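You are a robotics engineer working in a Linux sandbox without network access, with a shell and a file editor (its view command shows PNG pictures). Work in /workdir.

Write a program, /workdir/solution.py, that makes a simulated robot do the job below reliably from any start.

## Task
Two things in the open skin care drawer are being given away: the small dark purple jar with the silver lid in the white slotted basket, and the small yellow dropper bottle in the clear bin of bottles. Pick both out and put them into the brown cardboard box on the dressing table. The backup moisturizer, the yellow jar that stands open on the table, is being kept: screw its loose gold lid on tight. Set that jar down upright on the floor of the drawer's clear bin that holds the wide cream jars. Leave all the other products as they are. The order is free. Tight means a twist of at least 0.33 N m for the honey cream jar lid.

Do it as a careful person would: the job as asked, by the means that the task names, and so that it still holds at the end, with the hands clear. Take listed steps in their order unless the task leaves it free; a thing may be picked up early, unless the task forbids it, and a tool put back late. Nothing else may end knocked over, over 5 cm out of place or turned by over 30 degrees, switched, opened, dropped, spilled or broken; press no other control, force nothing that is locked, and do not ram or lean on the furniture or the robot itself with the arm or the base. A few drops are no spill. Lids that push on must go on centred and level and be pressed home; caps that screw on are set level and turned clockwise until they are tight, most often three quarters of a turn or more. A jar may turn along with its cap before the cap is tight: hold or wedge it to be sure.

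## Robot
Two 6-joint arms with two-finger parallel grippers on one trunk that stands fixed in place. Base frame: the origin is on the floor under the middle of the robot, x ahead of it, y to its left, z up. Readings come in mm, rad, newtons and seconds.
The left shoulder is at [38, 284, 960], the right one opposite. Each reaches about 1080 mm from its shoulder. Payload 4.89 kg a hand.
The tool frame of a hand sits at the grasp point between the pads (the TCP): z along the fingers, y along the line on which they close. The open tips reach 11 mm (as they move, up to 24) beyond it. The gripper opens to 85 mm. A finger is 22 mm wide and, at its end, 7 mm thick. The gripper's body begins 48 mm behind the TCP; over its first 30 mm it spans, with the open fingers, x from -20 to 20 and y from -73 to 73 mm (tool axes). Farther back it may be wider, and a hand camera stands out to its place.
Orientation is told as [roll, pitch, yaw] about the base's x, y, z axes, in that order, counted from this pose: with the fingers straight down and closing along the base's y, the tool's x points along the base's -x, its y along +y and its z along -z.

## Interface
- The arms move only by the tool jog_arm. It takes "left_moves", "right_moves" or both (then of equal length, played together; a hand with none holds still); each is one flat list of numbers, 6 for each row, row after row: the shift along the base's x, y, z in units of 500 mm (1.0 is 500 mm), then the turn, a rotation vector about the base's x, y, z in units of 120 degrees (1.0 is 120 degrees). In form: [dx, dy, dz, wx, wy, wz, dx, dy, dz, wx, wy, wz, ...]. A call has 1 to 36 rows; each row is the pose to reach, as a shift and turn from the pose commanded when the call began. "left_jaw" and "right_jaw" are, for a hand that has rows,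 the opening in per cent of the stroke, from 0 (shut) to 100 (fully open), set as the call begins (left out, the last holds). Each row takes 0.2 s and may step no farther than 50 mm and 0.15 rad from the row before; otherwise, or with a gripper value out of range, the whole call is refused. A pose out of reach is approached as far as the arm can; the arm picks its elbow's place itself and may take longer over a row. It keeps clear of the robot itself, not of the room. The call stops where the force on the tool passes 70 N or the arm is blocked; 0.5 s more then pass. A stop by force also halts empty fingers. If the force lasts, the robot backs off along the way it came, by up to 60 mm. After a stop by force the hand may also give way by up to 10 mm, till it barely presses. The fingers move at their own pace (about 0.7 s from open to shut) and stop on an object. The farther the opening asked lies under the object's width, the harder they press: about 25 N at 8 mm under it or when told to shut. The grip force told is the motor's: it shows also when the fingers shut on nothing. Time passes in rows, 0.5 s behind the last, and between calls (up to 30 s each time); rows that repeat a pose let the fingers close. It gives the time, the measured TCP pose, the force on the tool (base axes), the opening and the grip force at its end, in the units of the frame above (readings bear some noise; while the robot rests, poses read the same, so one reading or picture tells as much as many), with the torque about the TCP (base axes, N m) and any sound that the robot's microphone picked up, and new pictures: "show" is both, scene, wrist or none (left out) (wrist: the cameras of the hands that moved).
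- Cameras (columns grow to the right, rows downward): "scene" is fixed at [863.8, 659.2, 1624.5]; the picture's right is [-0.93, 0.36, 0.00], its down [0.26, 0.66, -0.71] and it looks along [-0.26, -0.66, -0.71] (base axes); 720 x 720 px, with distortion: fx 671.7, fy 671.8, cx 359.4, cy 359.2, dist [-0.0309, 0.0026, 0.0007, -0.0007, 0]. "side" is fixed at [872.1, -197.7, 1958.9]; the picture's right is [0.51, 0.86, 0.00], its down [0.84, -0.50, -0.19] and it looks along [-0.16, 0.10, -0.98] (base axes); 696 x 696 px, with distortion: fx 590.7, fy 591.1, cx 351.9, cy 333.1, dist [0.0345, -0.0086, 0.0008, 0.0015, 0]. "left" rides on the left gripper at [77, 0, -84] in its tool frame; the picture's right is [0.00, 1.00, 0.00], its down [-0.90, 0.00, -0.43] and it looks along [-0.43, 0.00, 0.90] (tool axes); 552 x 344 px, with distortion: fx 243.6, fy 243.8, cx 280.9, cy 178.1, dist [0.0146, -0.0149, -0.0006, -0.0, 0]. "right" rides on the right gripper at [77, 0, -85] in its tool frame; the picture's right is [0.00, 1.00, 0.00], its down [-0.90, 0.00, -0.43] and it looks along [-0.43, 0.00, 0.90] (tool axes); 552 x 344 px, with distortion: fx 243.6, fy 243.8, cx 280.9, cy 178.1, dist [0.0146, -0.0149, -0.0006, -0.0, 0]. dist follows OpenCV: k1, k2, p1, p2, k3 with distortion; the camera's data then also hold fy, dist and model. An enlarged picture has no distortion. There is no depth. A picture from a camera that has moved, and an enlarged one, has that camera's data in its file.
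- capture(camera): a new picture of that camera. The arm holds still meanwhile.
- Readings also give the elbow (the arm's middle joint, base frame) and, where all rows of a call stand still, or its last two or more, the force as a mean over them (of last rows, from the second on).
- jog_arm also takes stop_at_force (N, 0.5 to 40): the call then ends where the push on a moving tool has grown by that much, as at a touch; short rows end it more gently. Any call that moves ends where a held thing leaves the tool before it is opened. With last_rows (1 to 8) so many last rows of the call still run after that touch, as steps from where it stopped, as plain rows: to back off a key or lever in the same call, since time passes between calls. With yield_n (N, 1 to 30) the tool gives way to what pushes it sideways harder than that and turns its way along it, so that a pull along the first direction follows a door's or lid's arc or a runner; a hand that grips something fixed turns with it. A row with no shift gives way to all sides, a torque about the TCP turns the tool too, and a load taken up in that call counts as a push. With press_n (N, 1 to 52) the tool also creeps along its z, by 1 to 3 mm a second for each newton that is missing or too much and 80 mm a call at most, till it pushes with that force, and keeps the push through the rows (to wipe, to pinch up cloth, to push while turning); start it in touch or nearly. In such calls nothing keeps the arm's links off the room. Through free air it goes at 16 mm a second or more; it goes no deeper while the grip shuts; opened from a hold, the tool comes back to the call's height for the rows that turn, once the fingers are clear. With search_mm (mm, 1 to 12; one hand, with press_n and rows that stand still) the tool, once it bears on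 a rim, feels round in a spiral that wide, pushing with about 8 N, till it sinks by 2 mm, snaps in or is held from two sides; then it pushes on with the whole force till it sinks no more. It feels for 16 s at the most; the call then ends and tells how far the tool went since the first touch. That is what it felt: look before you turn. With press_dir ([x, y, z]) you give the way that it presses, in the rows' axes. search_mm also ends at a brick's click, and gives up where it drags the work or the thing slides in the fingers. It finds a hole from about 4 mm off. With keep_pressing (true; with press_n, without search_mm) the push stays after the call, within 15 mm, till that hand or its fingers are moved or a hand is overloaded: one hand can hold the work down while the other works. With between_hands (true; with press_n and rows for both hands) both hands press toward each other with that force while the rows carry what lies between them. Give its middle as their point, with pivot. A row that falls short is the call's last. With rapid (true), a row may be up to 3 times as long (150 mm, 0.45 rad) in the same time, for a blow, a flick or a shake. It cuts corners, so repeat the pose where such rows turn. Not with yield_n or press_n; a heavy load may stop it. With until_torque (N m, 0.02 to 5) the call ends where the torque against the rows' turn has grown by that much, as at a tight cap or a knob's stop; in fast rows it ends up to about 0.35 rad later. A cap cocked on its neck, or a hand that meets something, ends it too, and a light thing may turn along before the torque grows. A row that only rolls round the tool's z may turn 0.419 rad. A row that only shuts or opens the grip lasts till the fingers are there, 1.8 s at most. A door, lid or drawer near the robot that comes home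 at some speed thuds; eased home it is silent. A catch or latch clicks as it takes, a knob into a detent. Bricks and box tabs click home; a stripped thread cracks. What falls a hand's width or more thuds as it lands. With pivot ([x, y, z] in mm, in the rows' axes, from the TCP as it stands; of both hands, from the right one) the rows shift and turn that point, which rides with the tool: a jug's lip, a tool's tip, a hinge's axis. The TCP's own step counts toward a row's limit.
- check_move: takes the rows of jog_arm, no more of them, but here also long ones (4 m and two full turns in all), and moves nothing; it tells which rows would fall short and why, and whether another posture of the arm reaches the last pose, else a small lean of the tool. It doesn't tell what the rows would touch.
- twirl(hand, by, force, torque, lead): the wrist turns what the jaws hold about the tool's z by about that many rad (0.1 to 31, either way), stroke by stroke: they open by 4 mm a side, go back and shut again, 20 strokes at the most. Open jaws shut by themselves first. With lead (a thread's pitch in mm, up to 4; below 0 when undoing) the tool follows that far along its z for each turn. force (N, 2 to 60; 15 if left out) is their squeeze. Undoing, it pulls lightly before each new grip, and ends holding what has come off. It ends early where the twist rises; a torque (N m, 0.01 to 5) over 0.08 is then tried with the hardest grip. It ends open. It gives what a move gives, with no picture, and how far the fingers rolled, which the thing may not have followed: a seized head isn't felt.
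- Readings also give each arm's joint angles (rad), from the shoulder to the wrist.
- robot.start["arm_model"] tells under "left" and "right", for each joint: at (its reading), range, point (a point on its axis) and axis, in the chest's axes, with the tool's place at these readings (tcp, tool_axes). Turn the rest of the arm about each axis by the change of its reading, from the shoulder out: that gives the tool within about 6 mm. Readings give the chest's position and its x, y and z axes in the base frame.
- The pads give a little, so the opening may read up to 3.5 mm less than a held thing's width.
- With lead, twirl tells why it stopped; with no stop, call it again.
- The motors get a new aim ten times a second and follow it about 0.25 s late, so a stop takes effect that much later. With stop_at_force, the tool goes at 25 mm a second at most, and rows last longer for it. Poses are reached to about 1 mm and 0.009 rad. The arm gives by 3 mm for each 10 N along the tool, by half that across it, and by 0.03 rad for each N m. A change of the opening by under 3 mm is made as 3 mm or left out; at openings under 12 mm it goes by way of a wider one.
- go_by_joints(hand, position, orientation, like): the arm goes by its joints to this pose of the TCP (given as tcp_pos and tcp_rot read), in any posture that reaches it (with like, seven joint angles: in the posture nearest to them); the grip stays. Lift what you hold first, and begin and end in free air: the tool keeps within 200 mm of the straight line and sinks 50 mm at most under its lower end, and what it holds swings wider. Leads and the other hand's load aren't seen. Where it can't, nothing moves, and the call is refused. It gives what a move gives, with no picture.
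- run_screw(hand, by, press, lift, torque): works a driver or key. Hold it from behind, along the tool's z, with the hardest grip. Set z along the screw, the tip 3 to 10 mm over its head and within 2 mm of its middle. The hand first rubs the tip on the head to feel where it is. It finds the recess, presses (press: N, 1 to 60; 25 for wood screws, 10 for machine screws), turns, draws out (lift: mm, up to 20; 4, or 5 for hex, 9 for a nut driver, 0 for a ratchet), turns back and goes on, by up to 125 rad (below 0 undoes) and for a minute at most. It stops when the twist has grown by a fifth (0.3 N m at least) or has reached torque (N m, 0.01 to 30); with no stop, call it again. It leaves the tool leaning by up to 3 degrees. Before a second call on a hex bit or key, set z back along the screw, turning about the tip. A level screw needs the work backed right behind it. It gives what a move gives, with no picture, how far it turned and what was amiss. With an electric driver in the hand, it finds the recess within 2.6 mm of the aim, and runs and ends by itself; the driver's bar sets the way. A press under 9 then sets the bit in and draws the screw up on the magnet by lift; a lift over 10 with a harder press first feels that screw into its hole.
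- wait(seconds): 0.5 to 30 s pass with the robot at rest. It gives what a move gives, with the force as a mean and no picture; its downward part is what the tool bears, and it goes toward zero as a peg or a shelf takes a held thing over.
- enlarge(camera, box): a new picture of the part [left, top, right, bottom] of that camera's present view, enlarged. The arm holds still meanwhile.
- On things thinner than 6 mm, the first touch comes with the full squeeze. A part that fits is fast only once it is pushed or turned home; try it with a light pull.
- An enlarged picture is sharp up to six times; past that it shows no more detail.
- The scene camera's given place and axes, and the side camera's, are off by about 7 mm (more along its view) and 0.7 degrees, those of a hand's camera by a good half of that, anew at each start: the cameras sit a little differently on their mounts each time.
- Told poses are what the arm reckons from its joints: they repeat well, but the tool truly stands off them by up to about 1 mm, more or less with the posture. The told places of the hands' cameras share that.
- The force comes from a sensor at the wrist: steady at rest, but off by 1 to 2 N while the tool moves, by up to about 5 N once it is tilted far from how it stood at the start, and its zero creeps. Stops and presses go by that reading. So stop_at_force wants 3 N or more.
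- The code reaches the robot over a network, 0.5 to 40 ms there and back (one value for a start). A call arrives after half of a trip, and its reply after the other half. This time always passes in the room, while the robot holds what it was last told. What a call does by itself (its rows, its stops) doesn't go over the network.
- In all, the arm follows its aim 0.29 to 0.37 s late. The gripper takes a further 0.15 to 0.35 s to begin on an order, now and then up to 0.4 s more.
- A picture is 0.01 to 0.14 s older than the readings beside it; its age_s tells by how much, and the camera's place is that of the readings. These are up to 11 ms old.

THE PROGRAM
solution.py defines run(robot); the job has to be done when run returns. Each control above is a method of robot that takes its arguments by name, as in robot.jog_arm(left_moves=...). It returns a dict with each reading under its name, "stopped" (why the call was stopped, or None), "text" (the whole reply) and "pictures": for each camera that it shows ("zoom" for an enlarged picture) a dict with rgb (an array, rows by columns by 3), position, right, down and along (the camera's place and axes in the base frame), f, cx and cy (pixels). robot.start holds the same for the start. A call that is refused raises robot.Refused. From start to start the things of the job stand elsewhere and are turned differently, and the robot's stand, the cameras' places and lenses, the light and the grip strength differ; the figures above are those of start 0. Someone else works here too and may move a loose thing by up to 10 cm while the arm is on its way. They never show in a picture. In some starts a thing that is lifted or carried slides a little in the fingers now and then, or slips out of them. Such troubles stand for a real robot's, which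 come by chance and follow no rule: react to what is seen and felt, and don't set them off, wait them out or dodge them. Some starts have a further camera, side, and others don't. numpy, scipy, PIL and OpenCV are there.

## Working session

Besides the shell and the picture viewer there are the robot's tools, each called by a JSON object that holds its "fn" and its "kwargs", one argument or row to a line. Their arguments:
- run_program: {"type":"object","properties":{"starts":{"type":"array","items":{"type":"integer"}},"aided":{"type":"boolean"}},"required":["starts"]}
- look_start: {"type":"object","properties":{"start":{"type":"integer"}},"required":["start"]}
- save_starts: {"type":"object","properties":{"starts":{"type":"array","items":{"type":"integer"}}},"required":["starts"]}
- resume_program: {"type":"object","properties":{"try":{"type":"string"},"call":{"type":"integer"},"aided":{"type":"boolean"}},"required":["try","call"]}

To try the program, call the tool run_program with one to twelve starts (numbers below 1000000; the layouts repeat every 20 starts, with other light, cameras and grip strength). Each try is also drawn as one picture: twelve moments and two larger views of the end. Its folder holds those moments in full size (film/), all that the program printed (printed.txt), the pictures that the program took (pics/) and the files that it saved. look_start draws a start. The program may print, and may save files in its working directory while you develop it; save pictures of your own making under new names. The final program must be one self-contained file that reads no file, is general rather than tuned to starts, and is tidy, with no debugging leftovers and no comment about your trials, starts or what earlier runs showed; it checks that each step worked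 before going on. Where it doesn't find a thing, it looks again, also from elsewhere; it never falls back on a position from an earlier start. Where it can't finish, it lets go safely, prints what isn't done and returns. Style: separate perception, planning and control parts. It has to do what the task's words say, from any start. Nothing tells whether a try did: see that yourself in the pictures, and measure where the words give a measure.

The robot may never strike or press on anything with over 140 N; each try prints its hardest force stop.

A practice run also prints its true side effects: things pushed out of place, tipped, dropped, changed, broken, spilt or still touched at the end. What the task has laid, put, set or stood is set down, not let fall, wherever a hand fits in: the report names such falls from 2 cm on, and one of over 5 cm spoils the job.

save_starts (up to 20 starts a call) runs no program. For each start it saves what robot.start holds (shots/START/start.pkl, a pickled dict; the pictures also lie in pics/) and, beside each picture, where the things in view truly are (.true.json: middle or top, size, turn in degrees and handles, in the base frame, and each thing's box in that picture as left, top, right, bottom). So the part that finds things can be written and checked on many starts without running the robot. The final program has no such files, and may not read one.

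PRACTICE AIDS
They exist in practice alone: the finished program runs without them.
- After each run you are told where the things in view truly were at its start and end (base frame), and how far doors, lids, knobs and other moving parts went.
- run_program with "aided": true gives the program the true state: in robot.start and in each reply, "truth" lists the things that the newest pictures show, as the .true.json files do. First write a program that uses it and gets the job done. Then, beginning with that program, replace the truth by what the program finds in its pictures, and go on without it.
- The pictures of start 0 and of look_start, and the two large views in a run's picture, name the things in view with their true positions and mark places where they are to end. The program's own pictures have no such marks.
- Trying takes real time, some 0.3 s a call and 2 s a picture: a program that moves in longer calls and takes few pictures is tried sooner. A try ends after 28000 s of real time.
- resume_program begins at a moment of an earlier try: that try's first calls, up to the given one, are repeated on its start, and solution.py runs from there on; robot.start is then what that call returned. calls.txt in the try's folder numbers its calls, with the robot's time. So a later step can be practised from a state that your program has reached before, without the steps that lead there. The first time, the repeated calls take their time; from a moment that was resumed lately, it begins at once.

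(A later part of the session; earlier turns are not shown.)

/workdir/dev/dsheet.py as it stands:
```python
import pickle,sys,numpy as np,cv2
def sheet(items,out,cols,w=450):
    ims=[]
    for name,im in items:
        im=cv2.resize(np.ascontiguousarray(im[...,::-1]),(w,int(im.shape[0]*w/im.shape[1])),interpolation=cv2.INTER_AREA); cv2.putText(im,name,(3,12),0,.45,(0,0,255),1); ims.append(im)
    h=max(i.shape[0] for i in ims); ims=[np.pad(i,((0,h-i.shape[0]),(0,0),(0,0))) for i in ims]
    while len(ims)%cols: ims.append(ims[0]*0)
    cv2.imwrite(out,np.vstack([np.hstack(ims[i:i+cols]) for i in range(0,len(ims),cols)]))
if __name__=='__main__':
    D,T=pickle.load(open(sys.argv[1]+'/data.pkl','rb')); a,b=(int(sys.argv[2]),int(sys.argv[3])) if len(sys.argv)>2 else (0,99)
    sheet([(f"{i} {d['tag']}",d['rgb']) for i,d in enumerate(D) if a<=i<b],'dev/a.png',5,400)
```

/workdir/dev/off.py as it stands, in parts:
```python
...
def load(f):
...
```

View /workdir/dev/a.png

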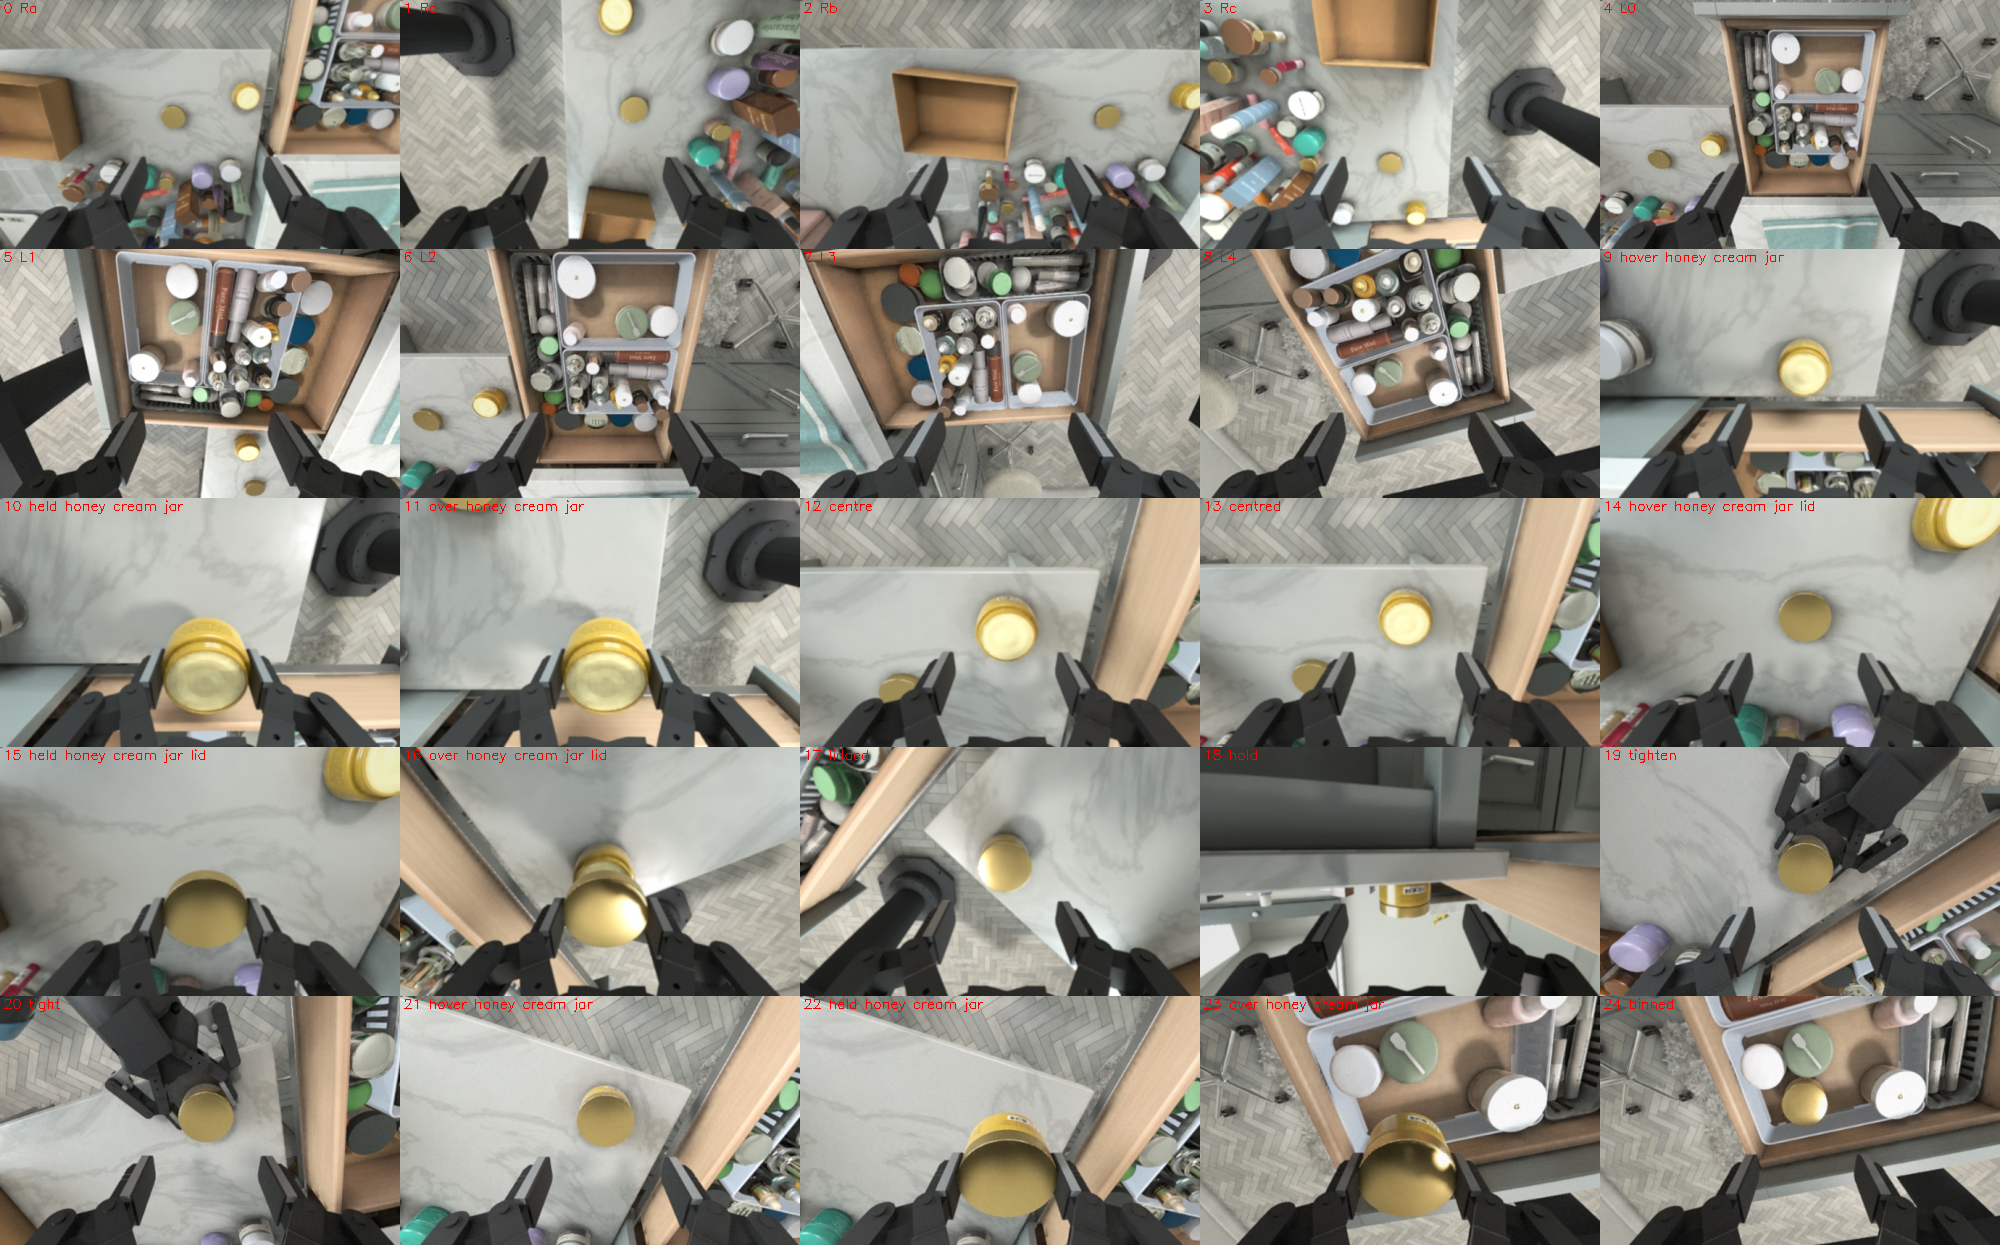

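View /workdir/start0/pics/000_scene.png

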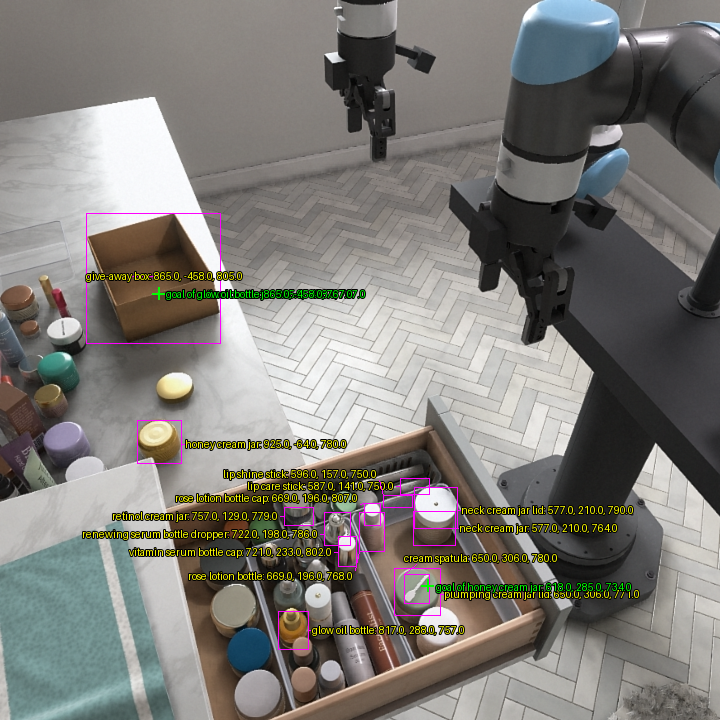

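```bash
cd /workdir; ls shots | head -30; python - <<'E'
import json,glob,numpy as np
for s in range(20):
    T={}
    for f in glob.glob(f'shots/{s}/pics/*.true.json'):
        d=json.load(open(f))
        if isinstance(d,dict): d=d.get('things',d)
        for t in d: T[t['name']]=t
    o=np.array(T['cream bin']['top'][:2]) if 'cream bin' in T else None
    f=lambda n:(np.array(T[n]['centre'][:2])).astype(int).tolist() if n in T else None
    print(s,o,'J',f('honey cream jar'),'L',f('honey cream jar lid'),'B',f('give-away box'),T['give-away box']['yaw'],'Y',f('glow oil bottle'),'P',f('retinol cream jar'))
E
for i in 6 7 8 9 10; do echo "--- t$i"; cat dev/t$i.py; done
```

```text
0
1
10
11
12
13
14
15
16
17
18
19
2
3
4
5
6
7
8
9
0 [618. 285.] J [925, -64] L None B [865, -458] 97.0 Y [817, 288] P [757, 129]
1 [568. 385.] J [811, 96] L None B [802, -458] 120.0 Y [767, 388] P [707, 229]
2 [518. 285.] J [669, -162] L None B [712, -501] 108.0 Y [717, 288] P [657, 129]
3 [518. 285.] J [871, -181] L None B [739, -546] -18.0 Y [717, 288] P [657, 129]
4 [568. 385.] J [854, 68] L None B [787, -427] -119.0 Y [767, 388] P [707, 229]
5 [518. 385.] J [670, 71] L [780, -80] B [767, -434] -73.0 Y [717, 388] P [657, 229]
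6 [568. 285.] J [750, -104] L None B [793, -500] 52.0 Y [767, 288] P [707, 129]
7 [518. 335.] J [753, 72] L None B [756, -476] 93.0 Y [717, 338] P [657, 179]
8 [568. 385.] J [731, 8] L None B [769, -339] -81.0 Y [767, 388] P [707, 229]
9 [618. 335.] J [851, 56] L None B [836, -410] -39.0 Y [817, 338] P [757, 179]
10 [568. 335.] J [739, -40] L None B [801, -315] -99.0 Y [767, 338] P [707, 179]
11 [568. 335.] J [702, 45] L None B [768, -365] -113.0 Y [767, 338] P [707, 179]
12 [518. 385.] J [685, 23] L None B [740, -225] 176.0 Y [717, 388] P [657, 229]
13 [618. 335.] J [783, 18] L None B [848, -548] -50.0 Y [817, 338] P [757, 179]
14 [568. 335.] J [888, -19] L None B [774, -466] 115.0 Y [767, 338] P [707, 179]
15 [568. 335.] J [771, 49] L None B [809, -500] 84.0 Y [767, 338] P [707, 179]
16 [518. 335.] J [753, 27] L None B [737, -495] 102.0 Y [717, 338] P [657, 179]
17 [518. 335.] J [823, 39] L None B [755, -293] -2.0 Y [717, 338] P [657, 179]
18 [568. 285.] J [712, 8] L None B [778, -446] -40.0 Y [767, 288] P [707, 129]
19 [568. 335.] J [738, -52] L None B [789, -418] -106.0 Y [767, 338] P [707, 179]
--- t6
import sys; sys.path.insert(0,'dev')
from ba import *
import glob
J,L,P,Y,B='honey cream jar','honey cream jar lid','retinol cream jar','glow oil bottle','give-away box'
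def lc(rgb):
    l=np.log(rgb.astype(np.float32)+8); return np.stack([l[...,0]-l[...,1],l[...,2]-l[...,1],l[...,1]],-1)
def wb(d):
    c=lc(d['rgb'][:200]).reshape(-1,3); ok=(d['rgb'][:200].reshape(-1,3).max(1)<245)&(c[:,2]>4); return np.median(c[ok,:2],0)
def at(d,X,w):
    uv=proj(d,X).astype(np.float32)[None]; c=cv2.remap(lc(d['rgb']),uv[...,0],uv[...,1],1)[0]; c[:,:2]-=w; return np.round(np.median(c,0),2).tolist()
def ring(c,r,z): a=np.linspace(0,6.28,30); return np.c_[c[0]+r*np.cos(a),c[1]+r*np.sin(a),np.full(30,z)]
for f in sorted(glob.glob('runs/01[12]_start*/data.pkl')):
    D,T=pickle.load(open(f,'rb')); D=[prep(d) for d in D]; by={}
    for d in D: by.setdefault(d['tag'],d)
    w=wb(by['Rb']); wl=wb(by['L0'])
    print(f[14:16],'wb',[np.round(wb(by[k]),2).tolist() for k in('Ra','Rb','Rd','L0','L2')])
    o=[]
    d=by['Ra']; t=d['truth']
    if J in t: o+=['cream',at(d,ring(t[J]['centre'],12,797),w),'jar',at(d,ring(t[J]['centre'],29.5,790),w)]
    if L in t: o+=['lid',at(d,ring(t[L]['centre'],18,772),w)]
    d=by['Rb']; t=d['truth']; o+=['box',at(d,ring(t[B]['centre'],50,764),w)]
    print('   ',*o); o=[]
    d=by['L3']; t=d['truth']; c=np.array(T['cream bin'].get('top',T['cream bin'].get('centre')))[:2]
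    o+=['floor',at(d,ring(c+[-20,20],12,734),wl),'wall',at(d,np.array([[c[0]+k,c[1]+123,812] for k in range(-50,150,10)]),wl)]
    if 'vert '+Y in by: o+=['bottle',at(by['vert '+Y],ring(c+[199,3],15,775),wl)]
    if 'held '+P in by:
        d=by['held '+P]; p,R=d['tcp']; o+=['purple',at(d,p+np.array([[20,k,38] for k in range(-6,7,2)])@R.T,wl)]
    print('   ',*o)
--- t7
exec(open('dev/off.py').read())
acc={}; it=[]
rs=np.arange(4,34,.5)
for f in RUNS:
    V,R,Lv,T,o=load(f); print(f[-11:-9],R[0].eye.shift,Lv[0].eye.shift)
    if not it:
        for v in V[::4]: it.append((v.tag,np.where(v.clear[...,None],v.rgb,v.rgb//2+[100,0,0]).astype(np.uint8)))
    def scan(key,views,c,zs):
        S=outline_scores(views,Patch(c,1,1.0),zs,[circle(r) for r in rs]); acc.setdefault(key,[]).append((S[:,:,1,1],zs))
    tag=lambda *t:[v for v in V if v.tag in t]
    scan('jar',R+tag('hover '+J)[:1],T[J]['centre'][:2],np.arange(756,812,1.))
    scan('lid',R+tag('hover '+L),T[L]['centre'][:2],np.arange(756,812,1.))
    scan('P',Lv+tag('vert '+P,'hover '+P)[:3],o+[139,-156],np.arange(756,812,1.))
    scan('Y',Lv+tag('vert '+Y,'hover '+Y)[:3],o+[199,3],np.arange(756,812,1.))
sheet(it,'dev/a.png',4,450)
ims=[]
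for k,a in acc.items():
    S=np.mean([x[0] for x in a],0); zs=a[0][1]
    pk=np.argwhere((S==ndimage.maximum_filter(S,5))&(S>.12)); print(k,[(rs[j],zs[i],round(float(S[i,j]),2)) for i,j in pk])
    print('   each',[(rs[peak(x[0])[1]],zs[peak(x[0])[0]]) for x in a])
    ims.append(cv2.resize(np.clip(S[::-1]*400,0,255).astype(np.uint8),None,fx=6,fy=6,interpolation=0))
cv2.imwrite('dev/b.png',np.hstack(ims))
--- t8
exec(open('dev/off.py').read())
it=[]
def show(F): return np.dstack([np.clip(np.abs(F)*330,0,255).astype(np.uint8)]*3)
for f in RUNS[:6]:
    V,R,Lv,T,o=load(f)
    p=Patch((830,-250),(250,480),2.0)
    it.append(('E760',show(edge_field(R,p,760))))
    bare=np.zeros(p.shape); G=[]
    for v in R:
        l,seen=v.sample(p.at(760)); l=cv2.GaussianBlur(l,(0,0),.8)
        g=np.sqrt((cv2.Sobel(l,5,0,1)**2+cv2.Sobel(l,5,1,0)**2).mean(2))/8/p.step
        g=np.maximum(g,hue_and_chroma(l)[1]*.1)
        g=ndimage.maximum_filter(g,7); g[~seen]=1; G.append(g)
    it.append(('ming',np.dstack([np.clip(np.min(G,0)*8000,0,255).astype(np.uint8)]*3)))
    l,seen=R[0].sample(p.at(760)); it.append(('Ra',np.clip(np.exp(l)-8,0,255).astype(np.uint8)))
sheet(it,'dev/a.png',3,560)
--- t9
exec(open('dev/off.py').read())
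acc={}
for f in RUNS:
    V,R,Lv,T,o=load(f); out=[]
    def add(k,S,a,b): acc.setdefault(k,[]).append((S,a,b))
    g=np.arange(-10,6,.5); zs=np.arange(768,798,1.)
    S=outline_scores(Lv,Patch(o,1,1.),zs,[frame((148+2*d,223+2*d),0,14) for d in g])[:,:,1,1]
    S2=outline_scores(Lv,Patch(o,1,1.),zs,[joined([frame((148+2*d,223+2*d),0,14) for d in (0,-3)])])[:,0,1,1]
    z=zs[S2.argmax()]; Lv[0].eye.level(z,783); out+=['bin z',z,S2.max()]
    S=outline_scores(Lv,Patch(o,1,1.),zs,[frame((148+2*d,223+2*d),0,14) for d in g])[:,:,1,1]; add('bin',S,zs,g)
    zs=np.arange(835,865,1.); b=T[B]
    S=outline_scores(R,Patch(b['centre'][:2],2,1.),zs,[frame((240+2*d,180+2*d),np.radians(b['yaw'])) for d in g]).max((2,3)); add('box',S,zs,g)
    out+=['box',zs[peak(S)[0]],g[peak(S)[1]],S.max()]
    zs=np.arange(770,915,2.)
    p=Patch(o+[100,-33],(0.1,200),1.); S=outline_scores(Lv,p,zs,[stroke(-130,130)])[:,0,1]; add('along x',S,zs,p.xy[0,:,1]-o[1])
    p=Patch(o+[100,-33],(250,0.1),1.); S=outline_scores(Lv,p,zs,[stroke(-130j,130j)])[:,0,:,1]; add('along y',S,zs,p.xy[:,0,0]-o[0])
    p=Patch((700,-230),(200,0.1),1.); S=outline_scores(R,p,[760],[stroke(-280j,280j)])[0,0,:,1]; x=p.xy[:,0,0]-o[0]
    pk=np.flatnonzero(S==ndimage.maximum_filter(S,15)); pk=pk[np.argsort(-S[pk])][:3]; out+=['edge',[(x[k],round(float(S[k]),2)) for k in pk]]
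    print(f[-11:-9],*[round(float(a),2) if isinstance(a,(float,np.floating)) else a for a in out])
ims=[]
for k,a in acc.items():
    S=np.mean([x[0] for x in a],0); zs,g=a[0][1:]
    pk=np.argwhere((S==ndimage.maximum_filter(S,(9,3)))&(S>.33)); print(k,[(g[j],zs[i],round(float(S[i,j]),2)) for i,j in pk])
    ims.append((k,np.dstack([cv2.resize(np.clip(S[::-1]*350,0,255).astype(np.uint8),(900,400),interpolation=0)]*3)))
sheet(ims,'dev/a.png',2,900)
--- t10
exec(open('dev/off.py').read())
for s in range(20,30):
    D,T=pickle.load(open(f'runs/010_start{s}/data.pkl','rb')); o=np.array(T['cream bin']['top'][:2]); out=[]
    e=Eye(); V=[View(D[k],e,TP(D[k]['tcp']),85) for k in('L0','L1','L2','L3','B1')]; e.calibrate(V)
    for c,r,z in(([-41,-75],29,798),([103,-52],11.5,821),([163,7],15.5,830),([32,21],29.5,779)):
        p=Patch(o+c,4,.5); zs=np.arange(z-12,z+12,1.); S=outline_scores(V,p,zs,[circle(r+d) for d in(-1,-.5,0,.5,1)]); h,k,i,j=peak(S); out.append(np.r_[p.xy[i,j]-o-c,zs[h]-z])
    e2=Eye(); V=[View(D[k],e2,TP(D[k]['tcp']),85) for k in('R0','R1','R2','R3','R4')]; e2.calibrate(V); V+=[View(D[k],e2,TP(D[k]['tcp']),85) for k in('J1','J2') if k in D]
    c=np.array(T[J]['centre'][:2]); p=Patch(c,4,.5); zs=np.arange(780,810,1.); S=outline_scores(V,p,zs,[circle(25+d) for d in(-1,-.5,0,.5,1)]); h,k,i,j=peak(S)
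    print(s,'tz %.1f'%e.shift[2],*out,'| tz %.1f'%e2.shift[2],np.r_[p.xy[i,j]-c,zs[h]])
```

```bash
cd /workdir; python dev/dsheet.py runs/012_start35 25 50; cp dev/a.png dev/b.png
```

```text
(no output)
```

View /workdir/dev/b.png

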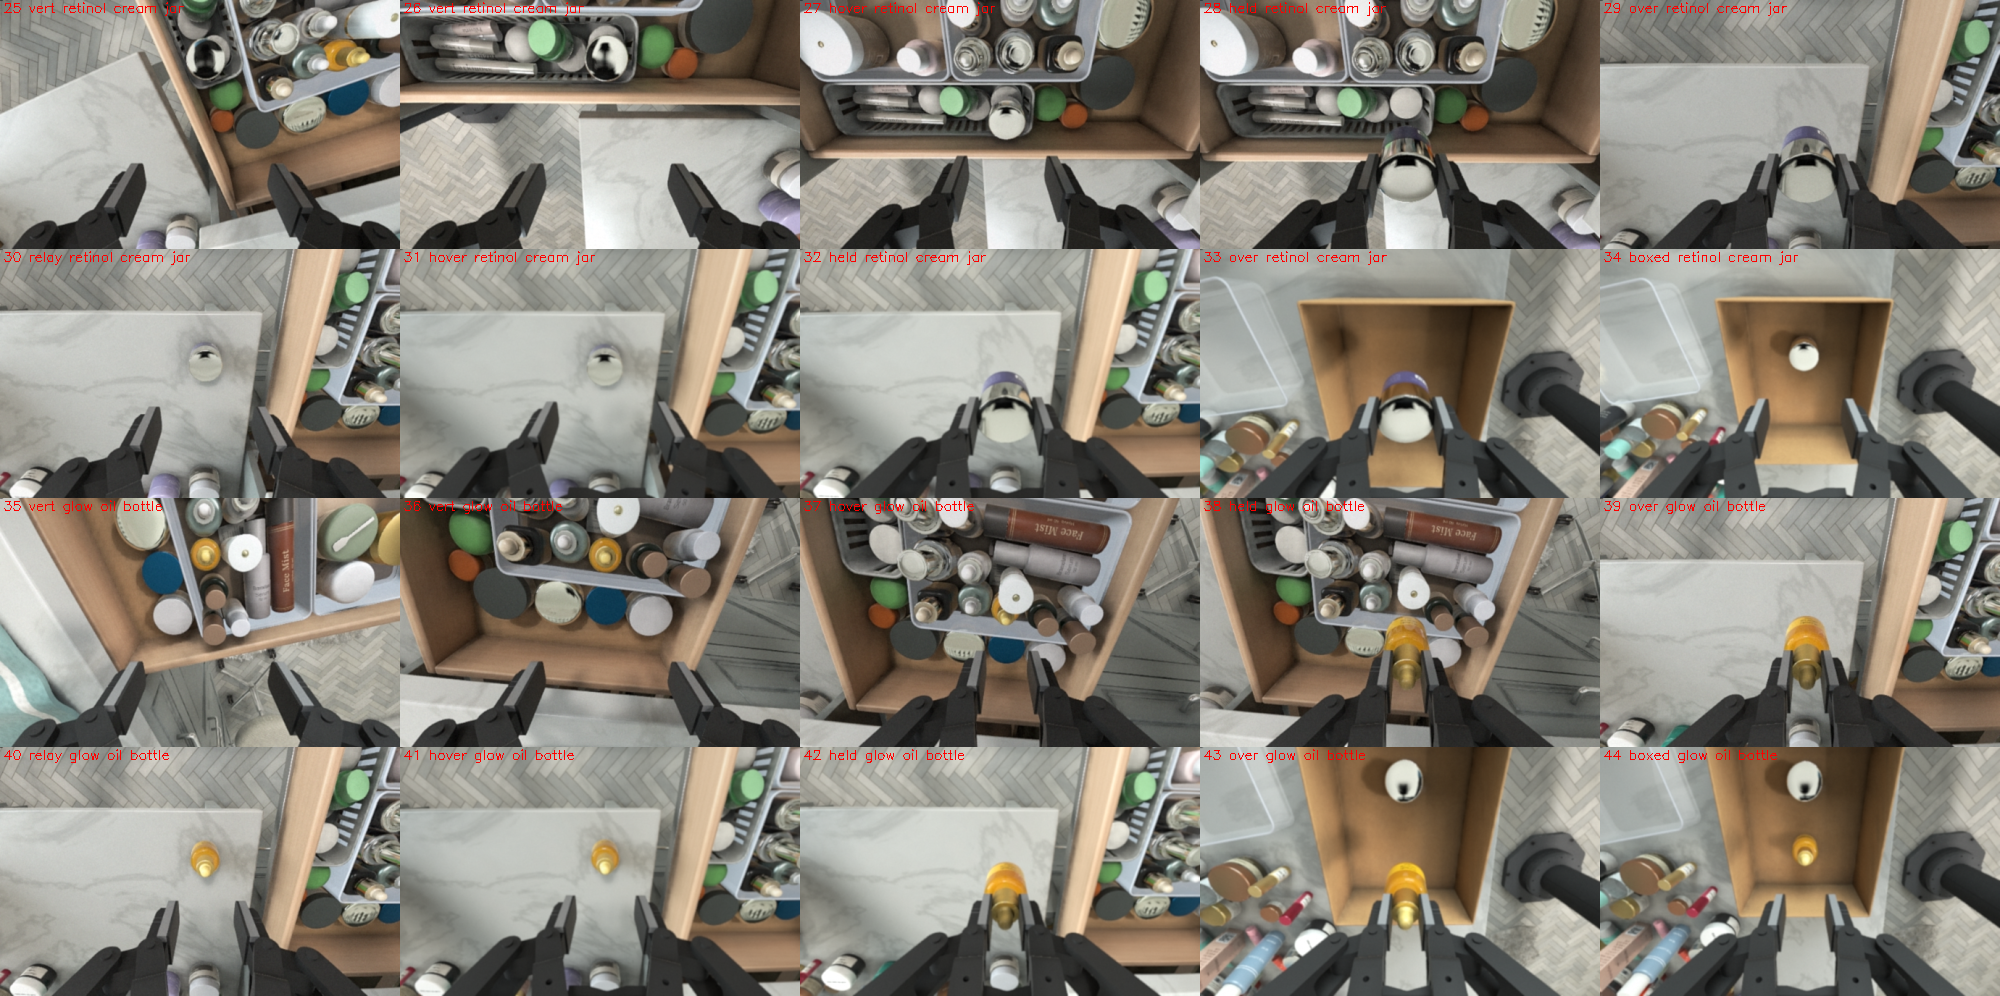

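```bash
cd /workdir; python - <<'E'
import pickle,numpy as np
np.set_printoptions(suppress=True,precision=3)
for s in (0,7):
    S=pickle.load(open(f'shots/{s}/start.pkl','rb'))
    for side in('left','right'):
        m=S['arm_model'][side]
        for k,v in m.items(): print(side,k,np.array(v).tolist())
        print(S[side+'_tcp_pos'],S[side+'_joint angles'])
    print(S['chest position'])
E
head -60 runs/012_start35/log.txt | cut -c1-230
```

```text
left at [0.16301, -0.00838, 0.0, 1.56573, 1.55666, 1.56992, 0.16424]
left range [[-2.96706, 2.96706], [-1.65806, 1.95477], [0.0, 0.0], [0.03491, 2.86234], [-1.15192, 4.76475], [-2.96706, 2.96706], [-3.05433, 3.05433]]
left point [[60.0, 420.0, 0.0], [37.6, 283.8, 0.0], [37.6, 283.8, 0.0], [55.4, 413.7, 425.0], [442.1, 350.1, 430.2], [421.5, 224.8, 430.2], [520.1, 208.5, 330.1]]
left axis [[0.0, 0.0, -1.0], [0.1622, 0.9868, 0.0], [0.0, 0.0, 0.0], [0.1622, 0.9868, 0.0], [-0.1622, -0.9868, 0.0], [0.9868, -0.1622, -0.0008], [0.0009, 0.0007, 1.0]]
left slides [False, False, False, False, False, False, False]
left tcp [520.0, 208.4, 188.1]
left tool_axes [[-1.0, -0.0013, 0.0009], [-0.0013, 1.0, -0.0007], [-0.0009, -0.0007, -1.0]]
[520.0, 208.3, 1148.1] [0.162, -0.009, 0.0, 1.566, 1.557, 1.571, 0.164]
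right at [0.22602, 0.05794, 0.0, 1.46189, 1.51931, 1.57045, 0.22619]
right range [[-2.96706, 2.96706], [-1.65806, 1.95477], [0.0, 0.0], [0.03491, 2.86234], [-1.15192, 4.76475], [-2.96706, 2.96706], [-3.05433, 3.05433]]
right point [[60.0, -420.0, 0.0], [29.1, -285.5, 0.0], [29.1, -285.5, 0.0], [82.4, -407.7, 424.3], [463.9, -319.9, 444.3], [435.5, -196.2, 444.3], [532.9, -173.7, 344.2]]
right axis [[0.0, 0.0, 1.0], [-0.2241, 0.9746, 0.0], [0.0, 0.0, 0.0], [-0.2241, 0.9746, 0.0], [0.2241, -0.9746, 0.0], [-0.9746, -0.2241, 0.0004], [-0.0004, 0.0002, -1.0]]
right slides [False, False, False, False, False, False, False]
right tcp [532.8, -173.7, 202.2]
right tool_axes [[-1.0, 0.0001, 0.0004], [0.0001, 1.0, 0.0002], [-0.0004, 0.0002, -1.0]]
[532.7, -173.6, 1162.1] [0.227, 0.058, 0.0, 1.463, 1.52, 1.571, 0.227]
[0.0, -0.0, 960.0]
left at [0.11589, 0.07837, 0.0, 1.48493, 1.56469, 1.57027, 0.11572]
left range [[-2.96706, 2.96706], [-1.65806, 1.95477], [0.0, 0.0], [0.03491, 2.86234], [-1.15192, 4.76475], [-2.96706, 2.96706], [-3.05433, 3.05433]]
left point [[60.0, 420.0, 0.0], [44.0, 282.9, 0.0], [44.0, 282.9, 0.0], [92.2, 409.2, 423.7], [481.6, 363.9, 426.6], [466.9, 237.7, 426.6], [566.4, 226.1, 326.8]]
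left axis [[0.0, 0.0, -1.0], [0.1157, 0.9933, 0.0], [0.0, 0.0, 0.0], [0.1157, 0.9933, 0.0], [-0.1157, -0.9933, 0.0], [0.9933, -0.1157, 0.0015], [-0.0014, 0.0007, 1.0]]
left slides [False, False, False, False, False, False, False]
left tcp [566.6, 226.0, 184.7]
left tool_axes [[-1.0, 0.0003, -0.0014], [0.0003, 1.0, -0.0007], [0.0014, -0.0007, -1.0]]
[566.6, 225.9, 1144.5] [0.115, 0.079, 0.0, 1.485, 1.566, 1.571, 0.115]
right at [0.17017, 0.00175, 0.0, 1.65335, 1.6551, 1.57027, 0.17069]
right range [[-2.96706, 2.96706], [-1.65806, 1.95477], [0.0, 0.0], [0.03491, 2.86234], [-1.15192, 4.76475], [-2.96706, 2.96706], [-3.05433, 3.05433]]
right point [[60.0, -420.0, 0.0], [36.6, -284.0, 0.0], [36.6, -284.0, 0.0], [59.5, -413.0, 425.0], [444.5, -346.8, 392.0], [423.0, -221.7, 392.0], [521.5, -204.7, 292.0]]
right axis [[0.0, 0.0, 1.0], [-0.1693, 0.9856, 0.0], [0.0, 0.0, 0.0], [-0.1693, 0.9856, 0.0], [0.1693, -0.9856, 0.0], [-0.9856, -0.1693, 0.0001], [-0.0002, 0.0005, -1.0]]
right slides [False, False, False, False, False, False, False]
right tcp [521.5, -204.6, 149.9]
right tool_axes [[-1.0, 0.0005, 0.0002], [0.0005, 1.0, 0.0005], [-0.0002, 0.0005, -1.0]]
[521.5, -204.6, 1109.9] [0.169, 0.002, 0.0, 1.653, 1.655, 1.571, 0.171]
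[0.1, -0.0, 960.0]
2.3 left 8 {} [ 479.8  429.9 1100.3] 0.0 [-0.  0.] w 85.2 g 0.0 F [-0.3 -0.2 -0.5] T [ 0.04 -0.04 -0.02] None []
4.8 right 9 {} [ 739.9  -50.  1099.9] 0.002 [-0.002 -0.002] w 85.2 g 0.0 F [-1.1  0.1  0.3] T [-0.01 -0.14 -0.01] None []
8.1 right 13 {} [ 760.3  -80.4 1059.9] -1.506 [0.002 0.002] w 85.2 g 0.0 F [-0.5  0.4  0.6] T [-0.06 -0.06  0.  ] None []
11.4 right 13 {} [ 740.1 -400.  1100.4] 0.003 [ 0.005 -0.004] w 85.2 g 0.1 F [-0.1 -0.2  0.5] T [ 0.03 -0.01 -0.01] None []
14.6 right 13 {} [ 779.9 -330.  1059.6] 1.501 [-0.005  0.   ] w 85.2 g 0.0 F [-0.1  0.1  0.2] T [-0.03 -0.01 -0.01] None []
17.9 right 13 {} [ 519.8 -419.6 1100.3] -0.002 [ 0.002 -0.002] w 85.2 g 0.1 F [-0.1  0.2 -0.4] T [-0.02  0.01 -0.01] None []
20.0 left 7 {} [ 599.8  299.9 1119.7] 0.0 [-0.  0.] w 85.2 g 0.1 F [ 0.3  0.5 -0.3] T [-0.08  0.05 -0.01] None []
23.3 left 13 {} [ 642.1  318.4 1030.1] -1.499 [-0.     0.002] w 85.2 g 0.1 F [ 0.2  0.  -0.3] T [-0.01  0.02 -0.03] None []
26.6 left 13 {} [ 629.8  304.8 1030.1] -0.002 [ 0.002 -0.   ] w 85.2 g 0.1 F [ 0.3 -0.1 -0.6] T [ 0.02  0.05 -0.03] None []
29.8 left 13 {} [ 642.2  291.9 1030.1] 1.499 [ 0.004 -0.002] w 85.2 g 0.1 F [ 0.1 -0.3 -0.5] T [ 0.03  0.03 -0.02] None []
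32.9 left 12 {} [ 655.7  300.6 1030. ] 2.8 [-0.003 -0.001] w 85.2 g 0.0 F [ 0.4 -0.2 -0.5] T [ 0.02  0.04 -0.01] None []
38.2 left 23 {} [ 479.8  430.4 1099.6] 0.004 [0.004 0.   ] w 85.2 g 0.0 F [ 0.3  0.3 -0.6] T [-0.04  0.05 -0.01] None []
42.3 right 17 {'right_jaw': 94.11764705882354} [770.   49.  881.9] 1.572 [ 0.002 -0.002] w 80.4 g 0.0 F [-0.9  0.6 -0.3] T [-0.07 -0.1   0.  ] None []
43.8 right 4 {} [771.6  48.9 837.7] 1.572 [ 0.002 -0.002] w 80.4 g 0.0 F [-0.8  1.2  0. ] T [-0.16 -0.11  0.  ] None []
46.2 right 2 {'stop_at_force': 6} [770.6  48.6 792.3] 1.573 [-0.007 -0.004] w 80.4 g 0.0 F [-0.6  1.1 -0.1] T [-0.13 -0.07  0.  ] None []
48.3 right 1 {'right_jaw': 0.0} [770.6  48.4 792.2] 1.571 [-0.007 -0.004] w 61.5 g 39.6 F [-1.7  1.4  0.4] T [-0.17 -0.12  0.  ] None []
50.2 right 6 {} [771.1  49.  842.6] 1.571 [-0.002  0.005] w 61.5 g 39.6 F [-0.5  1.  -2.1] T [-0.14 -0.06 -0.02] None []
   truth held honey cream jar honey cream jar [771.0, 49.0, 780.0] -> [771.0, 50.0, 830.0] 1
   in hand honey cream jar [ -0.1   1.  -12.6] 1
51.9 right 5 {} [725.1   5.  842.6] 1.562 [ 0.007 -0.002] w 61.5 g 39.2 F [-0.3  1.3 -2.7] T [-0.18 -0.02 -0.01] None []
   truth over honey cream jar honey cream jar [771.0, 50.0, 830.0] -> [725.0, 6.0, 830.0] 1
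   in hand honey cream jar [ -0.1   1.  -12.6] 1
53.3 right 4 {} [725.1   5.2 806.7] 1.571 [-0.002 -0.002] w 61.5 g 40.0 F [-0.8  0.3 -1.7] T [-0.04 -0.09  0.01] None []
55.0 right 1 {'stop_at_force': 4} [725.7   5.4 792.3] 1.571 [-0.002 -0.   ] w 61.5 g 39.4 F [-1.1  0.7  0.7] T [-0.11 -0.12  0.  ] stopped in row 1 (right hand): the force on the tool changed by as much as was asked; the commanded
   touch honey cream jar -0.020915084836929054 stopped in row 1 (right hand): the force on the tool changed by as much as was asked; the commanded pose now lies on the row's line, as far along as the tool got
56.2 right 1 {'right_jaw': 89.41176470588236} [725.7   5.4 792.2] 1.571 [-0.002 -0.   ] w 75.6 g 0.0 F [-0.6  1.1  0.2] T [-0.13 -0.07  0.  ] None []
57.7 right 4 {} [725.    5.4 849.4] 1.571 [-0.002 -0.   ] w 75.6 g 0.1 F [-0.3  0.5 -0.6] T [-0.05 -0.03 -0.02] None []
61.1 right 14 {} [725.4   4.5 850.9] 0.002 [ 0.006 -0.002] w 75.6 g 0.1 F [-0.4  1.5 -0.4] T [-0.21 -0.05  0.  ] None []
   truth centre honey cream jar [725.0, 6.0, 830.0] -> [725.0, 6.0, 780.0] 0
64.2 right 2 {'stop_at_force': 6} [724.3   5.6 792.2] 0.002 [-0.003 -0.002] w 75.6 g 0.1 F [-0.4  0.8 -0.1] T [-0.09 -0.04  0.01] None []
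66.1 right 1 {'right_jaw': 0.0} [724.4   5.6 792.5] 0.002 [-0.002 -0.002] w 62.1 g 39.2 F [0.7 1.1 1.6] T [-0.16 -0.02  0.02] None []
67.3 right 1 {'right_jaw': 89.41176470588236} [724.3   5.5 792. ] 0.002 [-0.002 -0.002] w 75.9 g 0.0 F [-0.4  1.1 -0.9] T [-0.15 -0.05  0.01] None []
69.0 right 5 {} [725.8   4.8 880.1] 0.003 [-0.003  0.005] w 75.9 g 0.1 F [-0.7  1.  -0.9] T [-0.13 -0.08 -0.01] None []
   jar off [1. 0.]
71.1 right 7 {'right_jaw': 91.76470588235294} [ 829.6 -129.8  869.9] 0.003 [-0.002 -0.002] w 78.9 g 0.1 F [-0.5  1.  -0.2] T [-0.13 -0.07 -0.01] None []
72.6 right 4 {} [ 830.  -129.8  825.3] -0.003 [ 0.007 -0.   ] w 78.9 g 0.2 F [-0.6  0.8 -0.2] T [-0.1  -0.09  0.02] None []
75.0 right 2 {'stop_at_force': 6} [ 830.2 -130.6  780.2] -0.003 [-0.002  0.002] w 78.9 g 0.1 F [-0.2  0.7  0.1] T [-0.09 -0.02  0.  ] None []
76.9 right 1 {'right_jaw': 0.0} [ 830.2 -130.6  780.5] -0.003 [-0.002  0.   ] w 62.1 g 39.2 F [-0.1  0.7 -0.1] T [-0.09 -0.02  0.  ] None []
79.0 right 7 {} [ 829.7 -129.6  850.1] -0.003 [-0.002  0.   ] w 62.1 g 39.8 F [-0.3  1.3 -1.4] T [-0.15 -0.01 -0.01] None []
   truth held honey cream jar lid honey cream jar lid [830.0, -130.0, 766.0] -> [830.0, -130.0, 836.0] 0
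   in hand honey cream jar lid [  0.3  -0.4 -14.1] 0
84.1 right 22 {} [724.9   4.4 850.5] 2.692 [-0.001  0.003] w 62.1 g 39.3 F [-0.5 -0.1 -0.4] T [ 0.04 -0.07 -0.02] None []
   truth over honey cream jar lid honey cream jar lid [830.0, -130.0, 836.0] -> [725.0, 4.0, 836.0] 0
   in hand honey cream jar lid [  0.1  -0.4 -14.5] 0
85.3 right 3 {} [725.7   5.4 829.6] 2.7 [-0.002 -0.004] w 62.1 g 38.6 F [-1.2  0.6 -0.2] T [-0.09 -0.16  0.02] None []
87.0 right 1 {'stop_at_force': 4} [724.6   5.2 814.1] 2.691 [-0.    -0.001] w 62.1 g 39.5 F [0.  1.  0.9] T [-0.14 -0.01  0.  ] stopped in row 1 (right hand): the force on the tool changed by as much as was asked; the commanded po
   touch honey cream jar lid -0.8999999999999773 stopped in row 1 (right hand): the force on the tool changed by as much as was asked; the commanded pose now lies on the row's line, as far along as the tool got
94.8 right 36 {'press_n': 7, 'until_torque': 0.3} [724.8   5.1 812. ] -2.302 [-0.003 -0.003] w 62.1 g 39.7 F [-2.6  0.2  5.7] T [-0.13 -0.12  0.08] None []
   sank 2.1000000000000227 None
96.5 right 1 {'right_jaw': 89.41176470588236} [724.8   5.1 812. ] -2.304 [-0.003 -0.003] w 75.9 g 0.1 F [-1.4  1.2 -0.4] T [-0.17 -0.16  0.02] None []
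98.2 right 5 {} [724.5   5.  896.6] -2.304 [-0.003 -0.003] w 75.9 g 0.1 F [-1.1  0.9 -1.4] T [-0.1  -0.14 -0.02] None []
   SHORT 3.4 0.0
   truth lidded honey cream jar lid [725.0, 4.0, 836.0] -> [725.0, 5.0, 798.0] 0
   lidded [725.0, 5.0, 798.0] 0 [725.0, 5.0, 780.0]
105.0 right 31 {'right_jaw': 100.0} [629.8 -20.9 888.2] 0.258 [ 0.334 -1.268] w 84.9 g 0.1 F [-2.4  2.  -0.6] T [-0.13 -0.19 -0.22] None []
106.7 right 5 {} [629.2 -20.1 777.7] 0.258 [ 0.334 -1.268] w 84.9 g 0.0 F [-2.2  2.1 -0.2] T [-0.14 -0.14 -0.23] None []
111.0 right 3 {'stop_at_force': 6} [716.9   2.1 777.7] 0.267 [ 0.345 -1.263] w 84.9 g 0.2 F [-3.1  2.1 -0.8] T [-0.14 -0.24 -0.27] None []
112.9 right 1 {'right_jaw': 0.0} [716.8   2.  777.7] 0.267 [ 0.346 -1.265] w 61.2 g 40.0 F [-3.2  2.1 -0.2] T [-0.16 -0.15 -0.28] None []
116.5 left 15 {'left_jaw': 87.05882352941177} [ 724.4    4.7 1000.1] 0.862 [-0.001 -0.004] w 74.4 g 0.1 F [-0.2  0.3 -0.7] T [-0.05 -0.02 -0.03] None []
118.2 left 5 {} [725.7   5.1 899.7] 0.862 [-0.002  0.002] w 74.4 g 0.1 F [-0.2  0.2 -1. ] T [-0.04 -0.02 -0.02] None []
```

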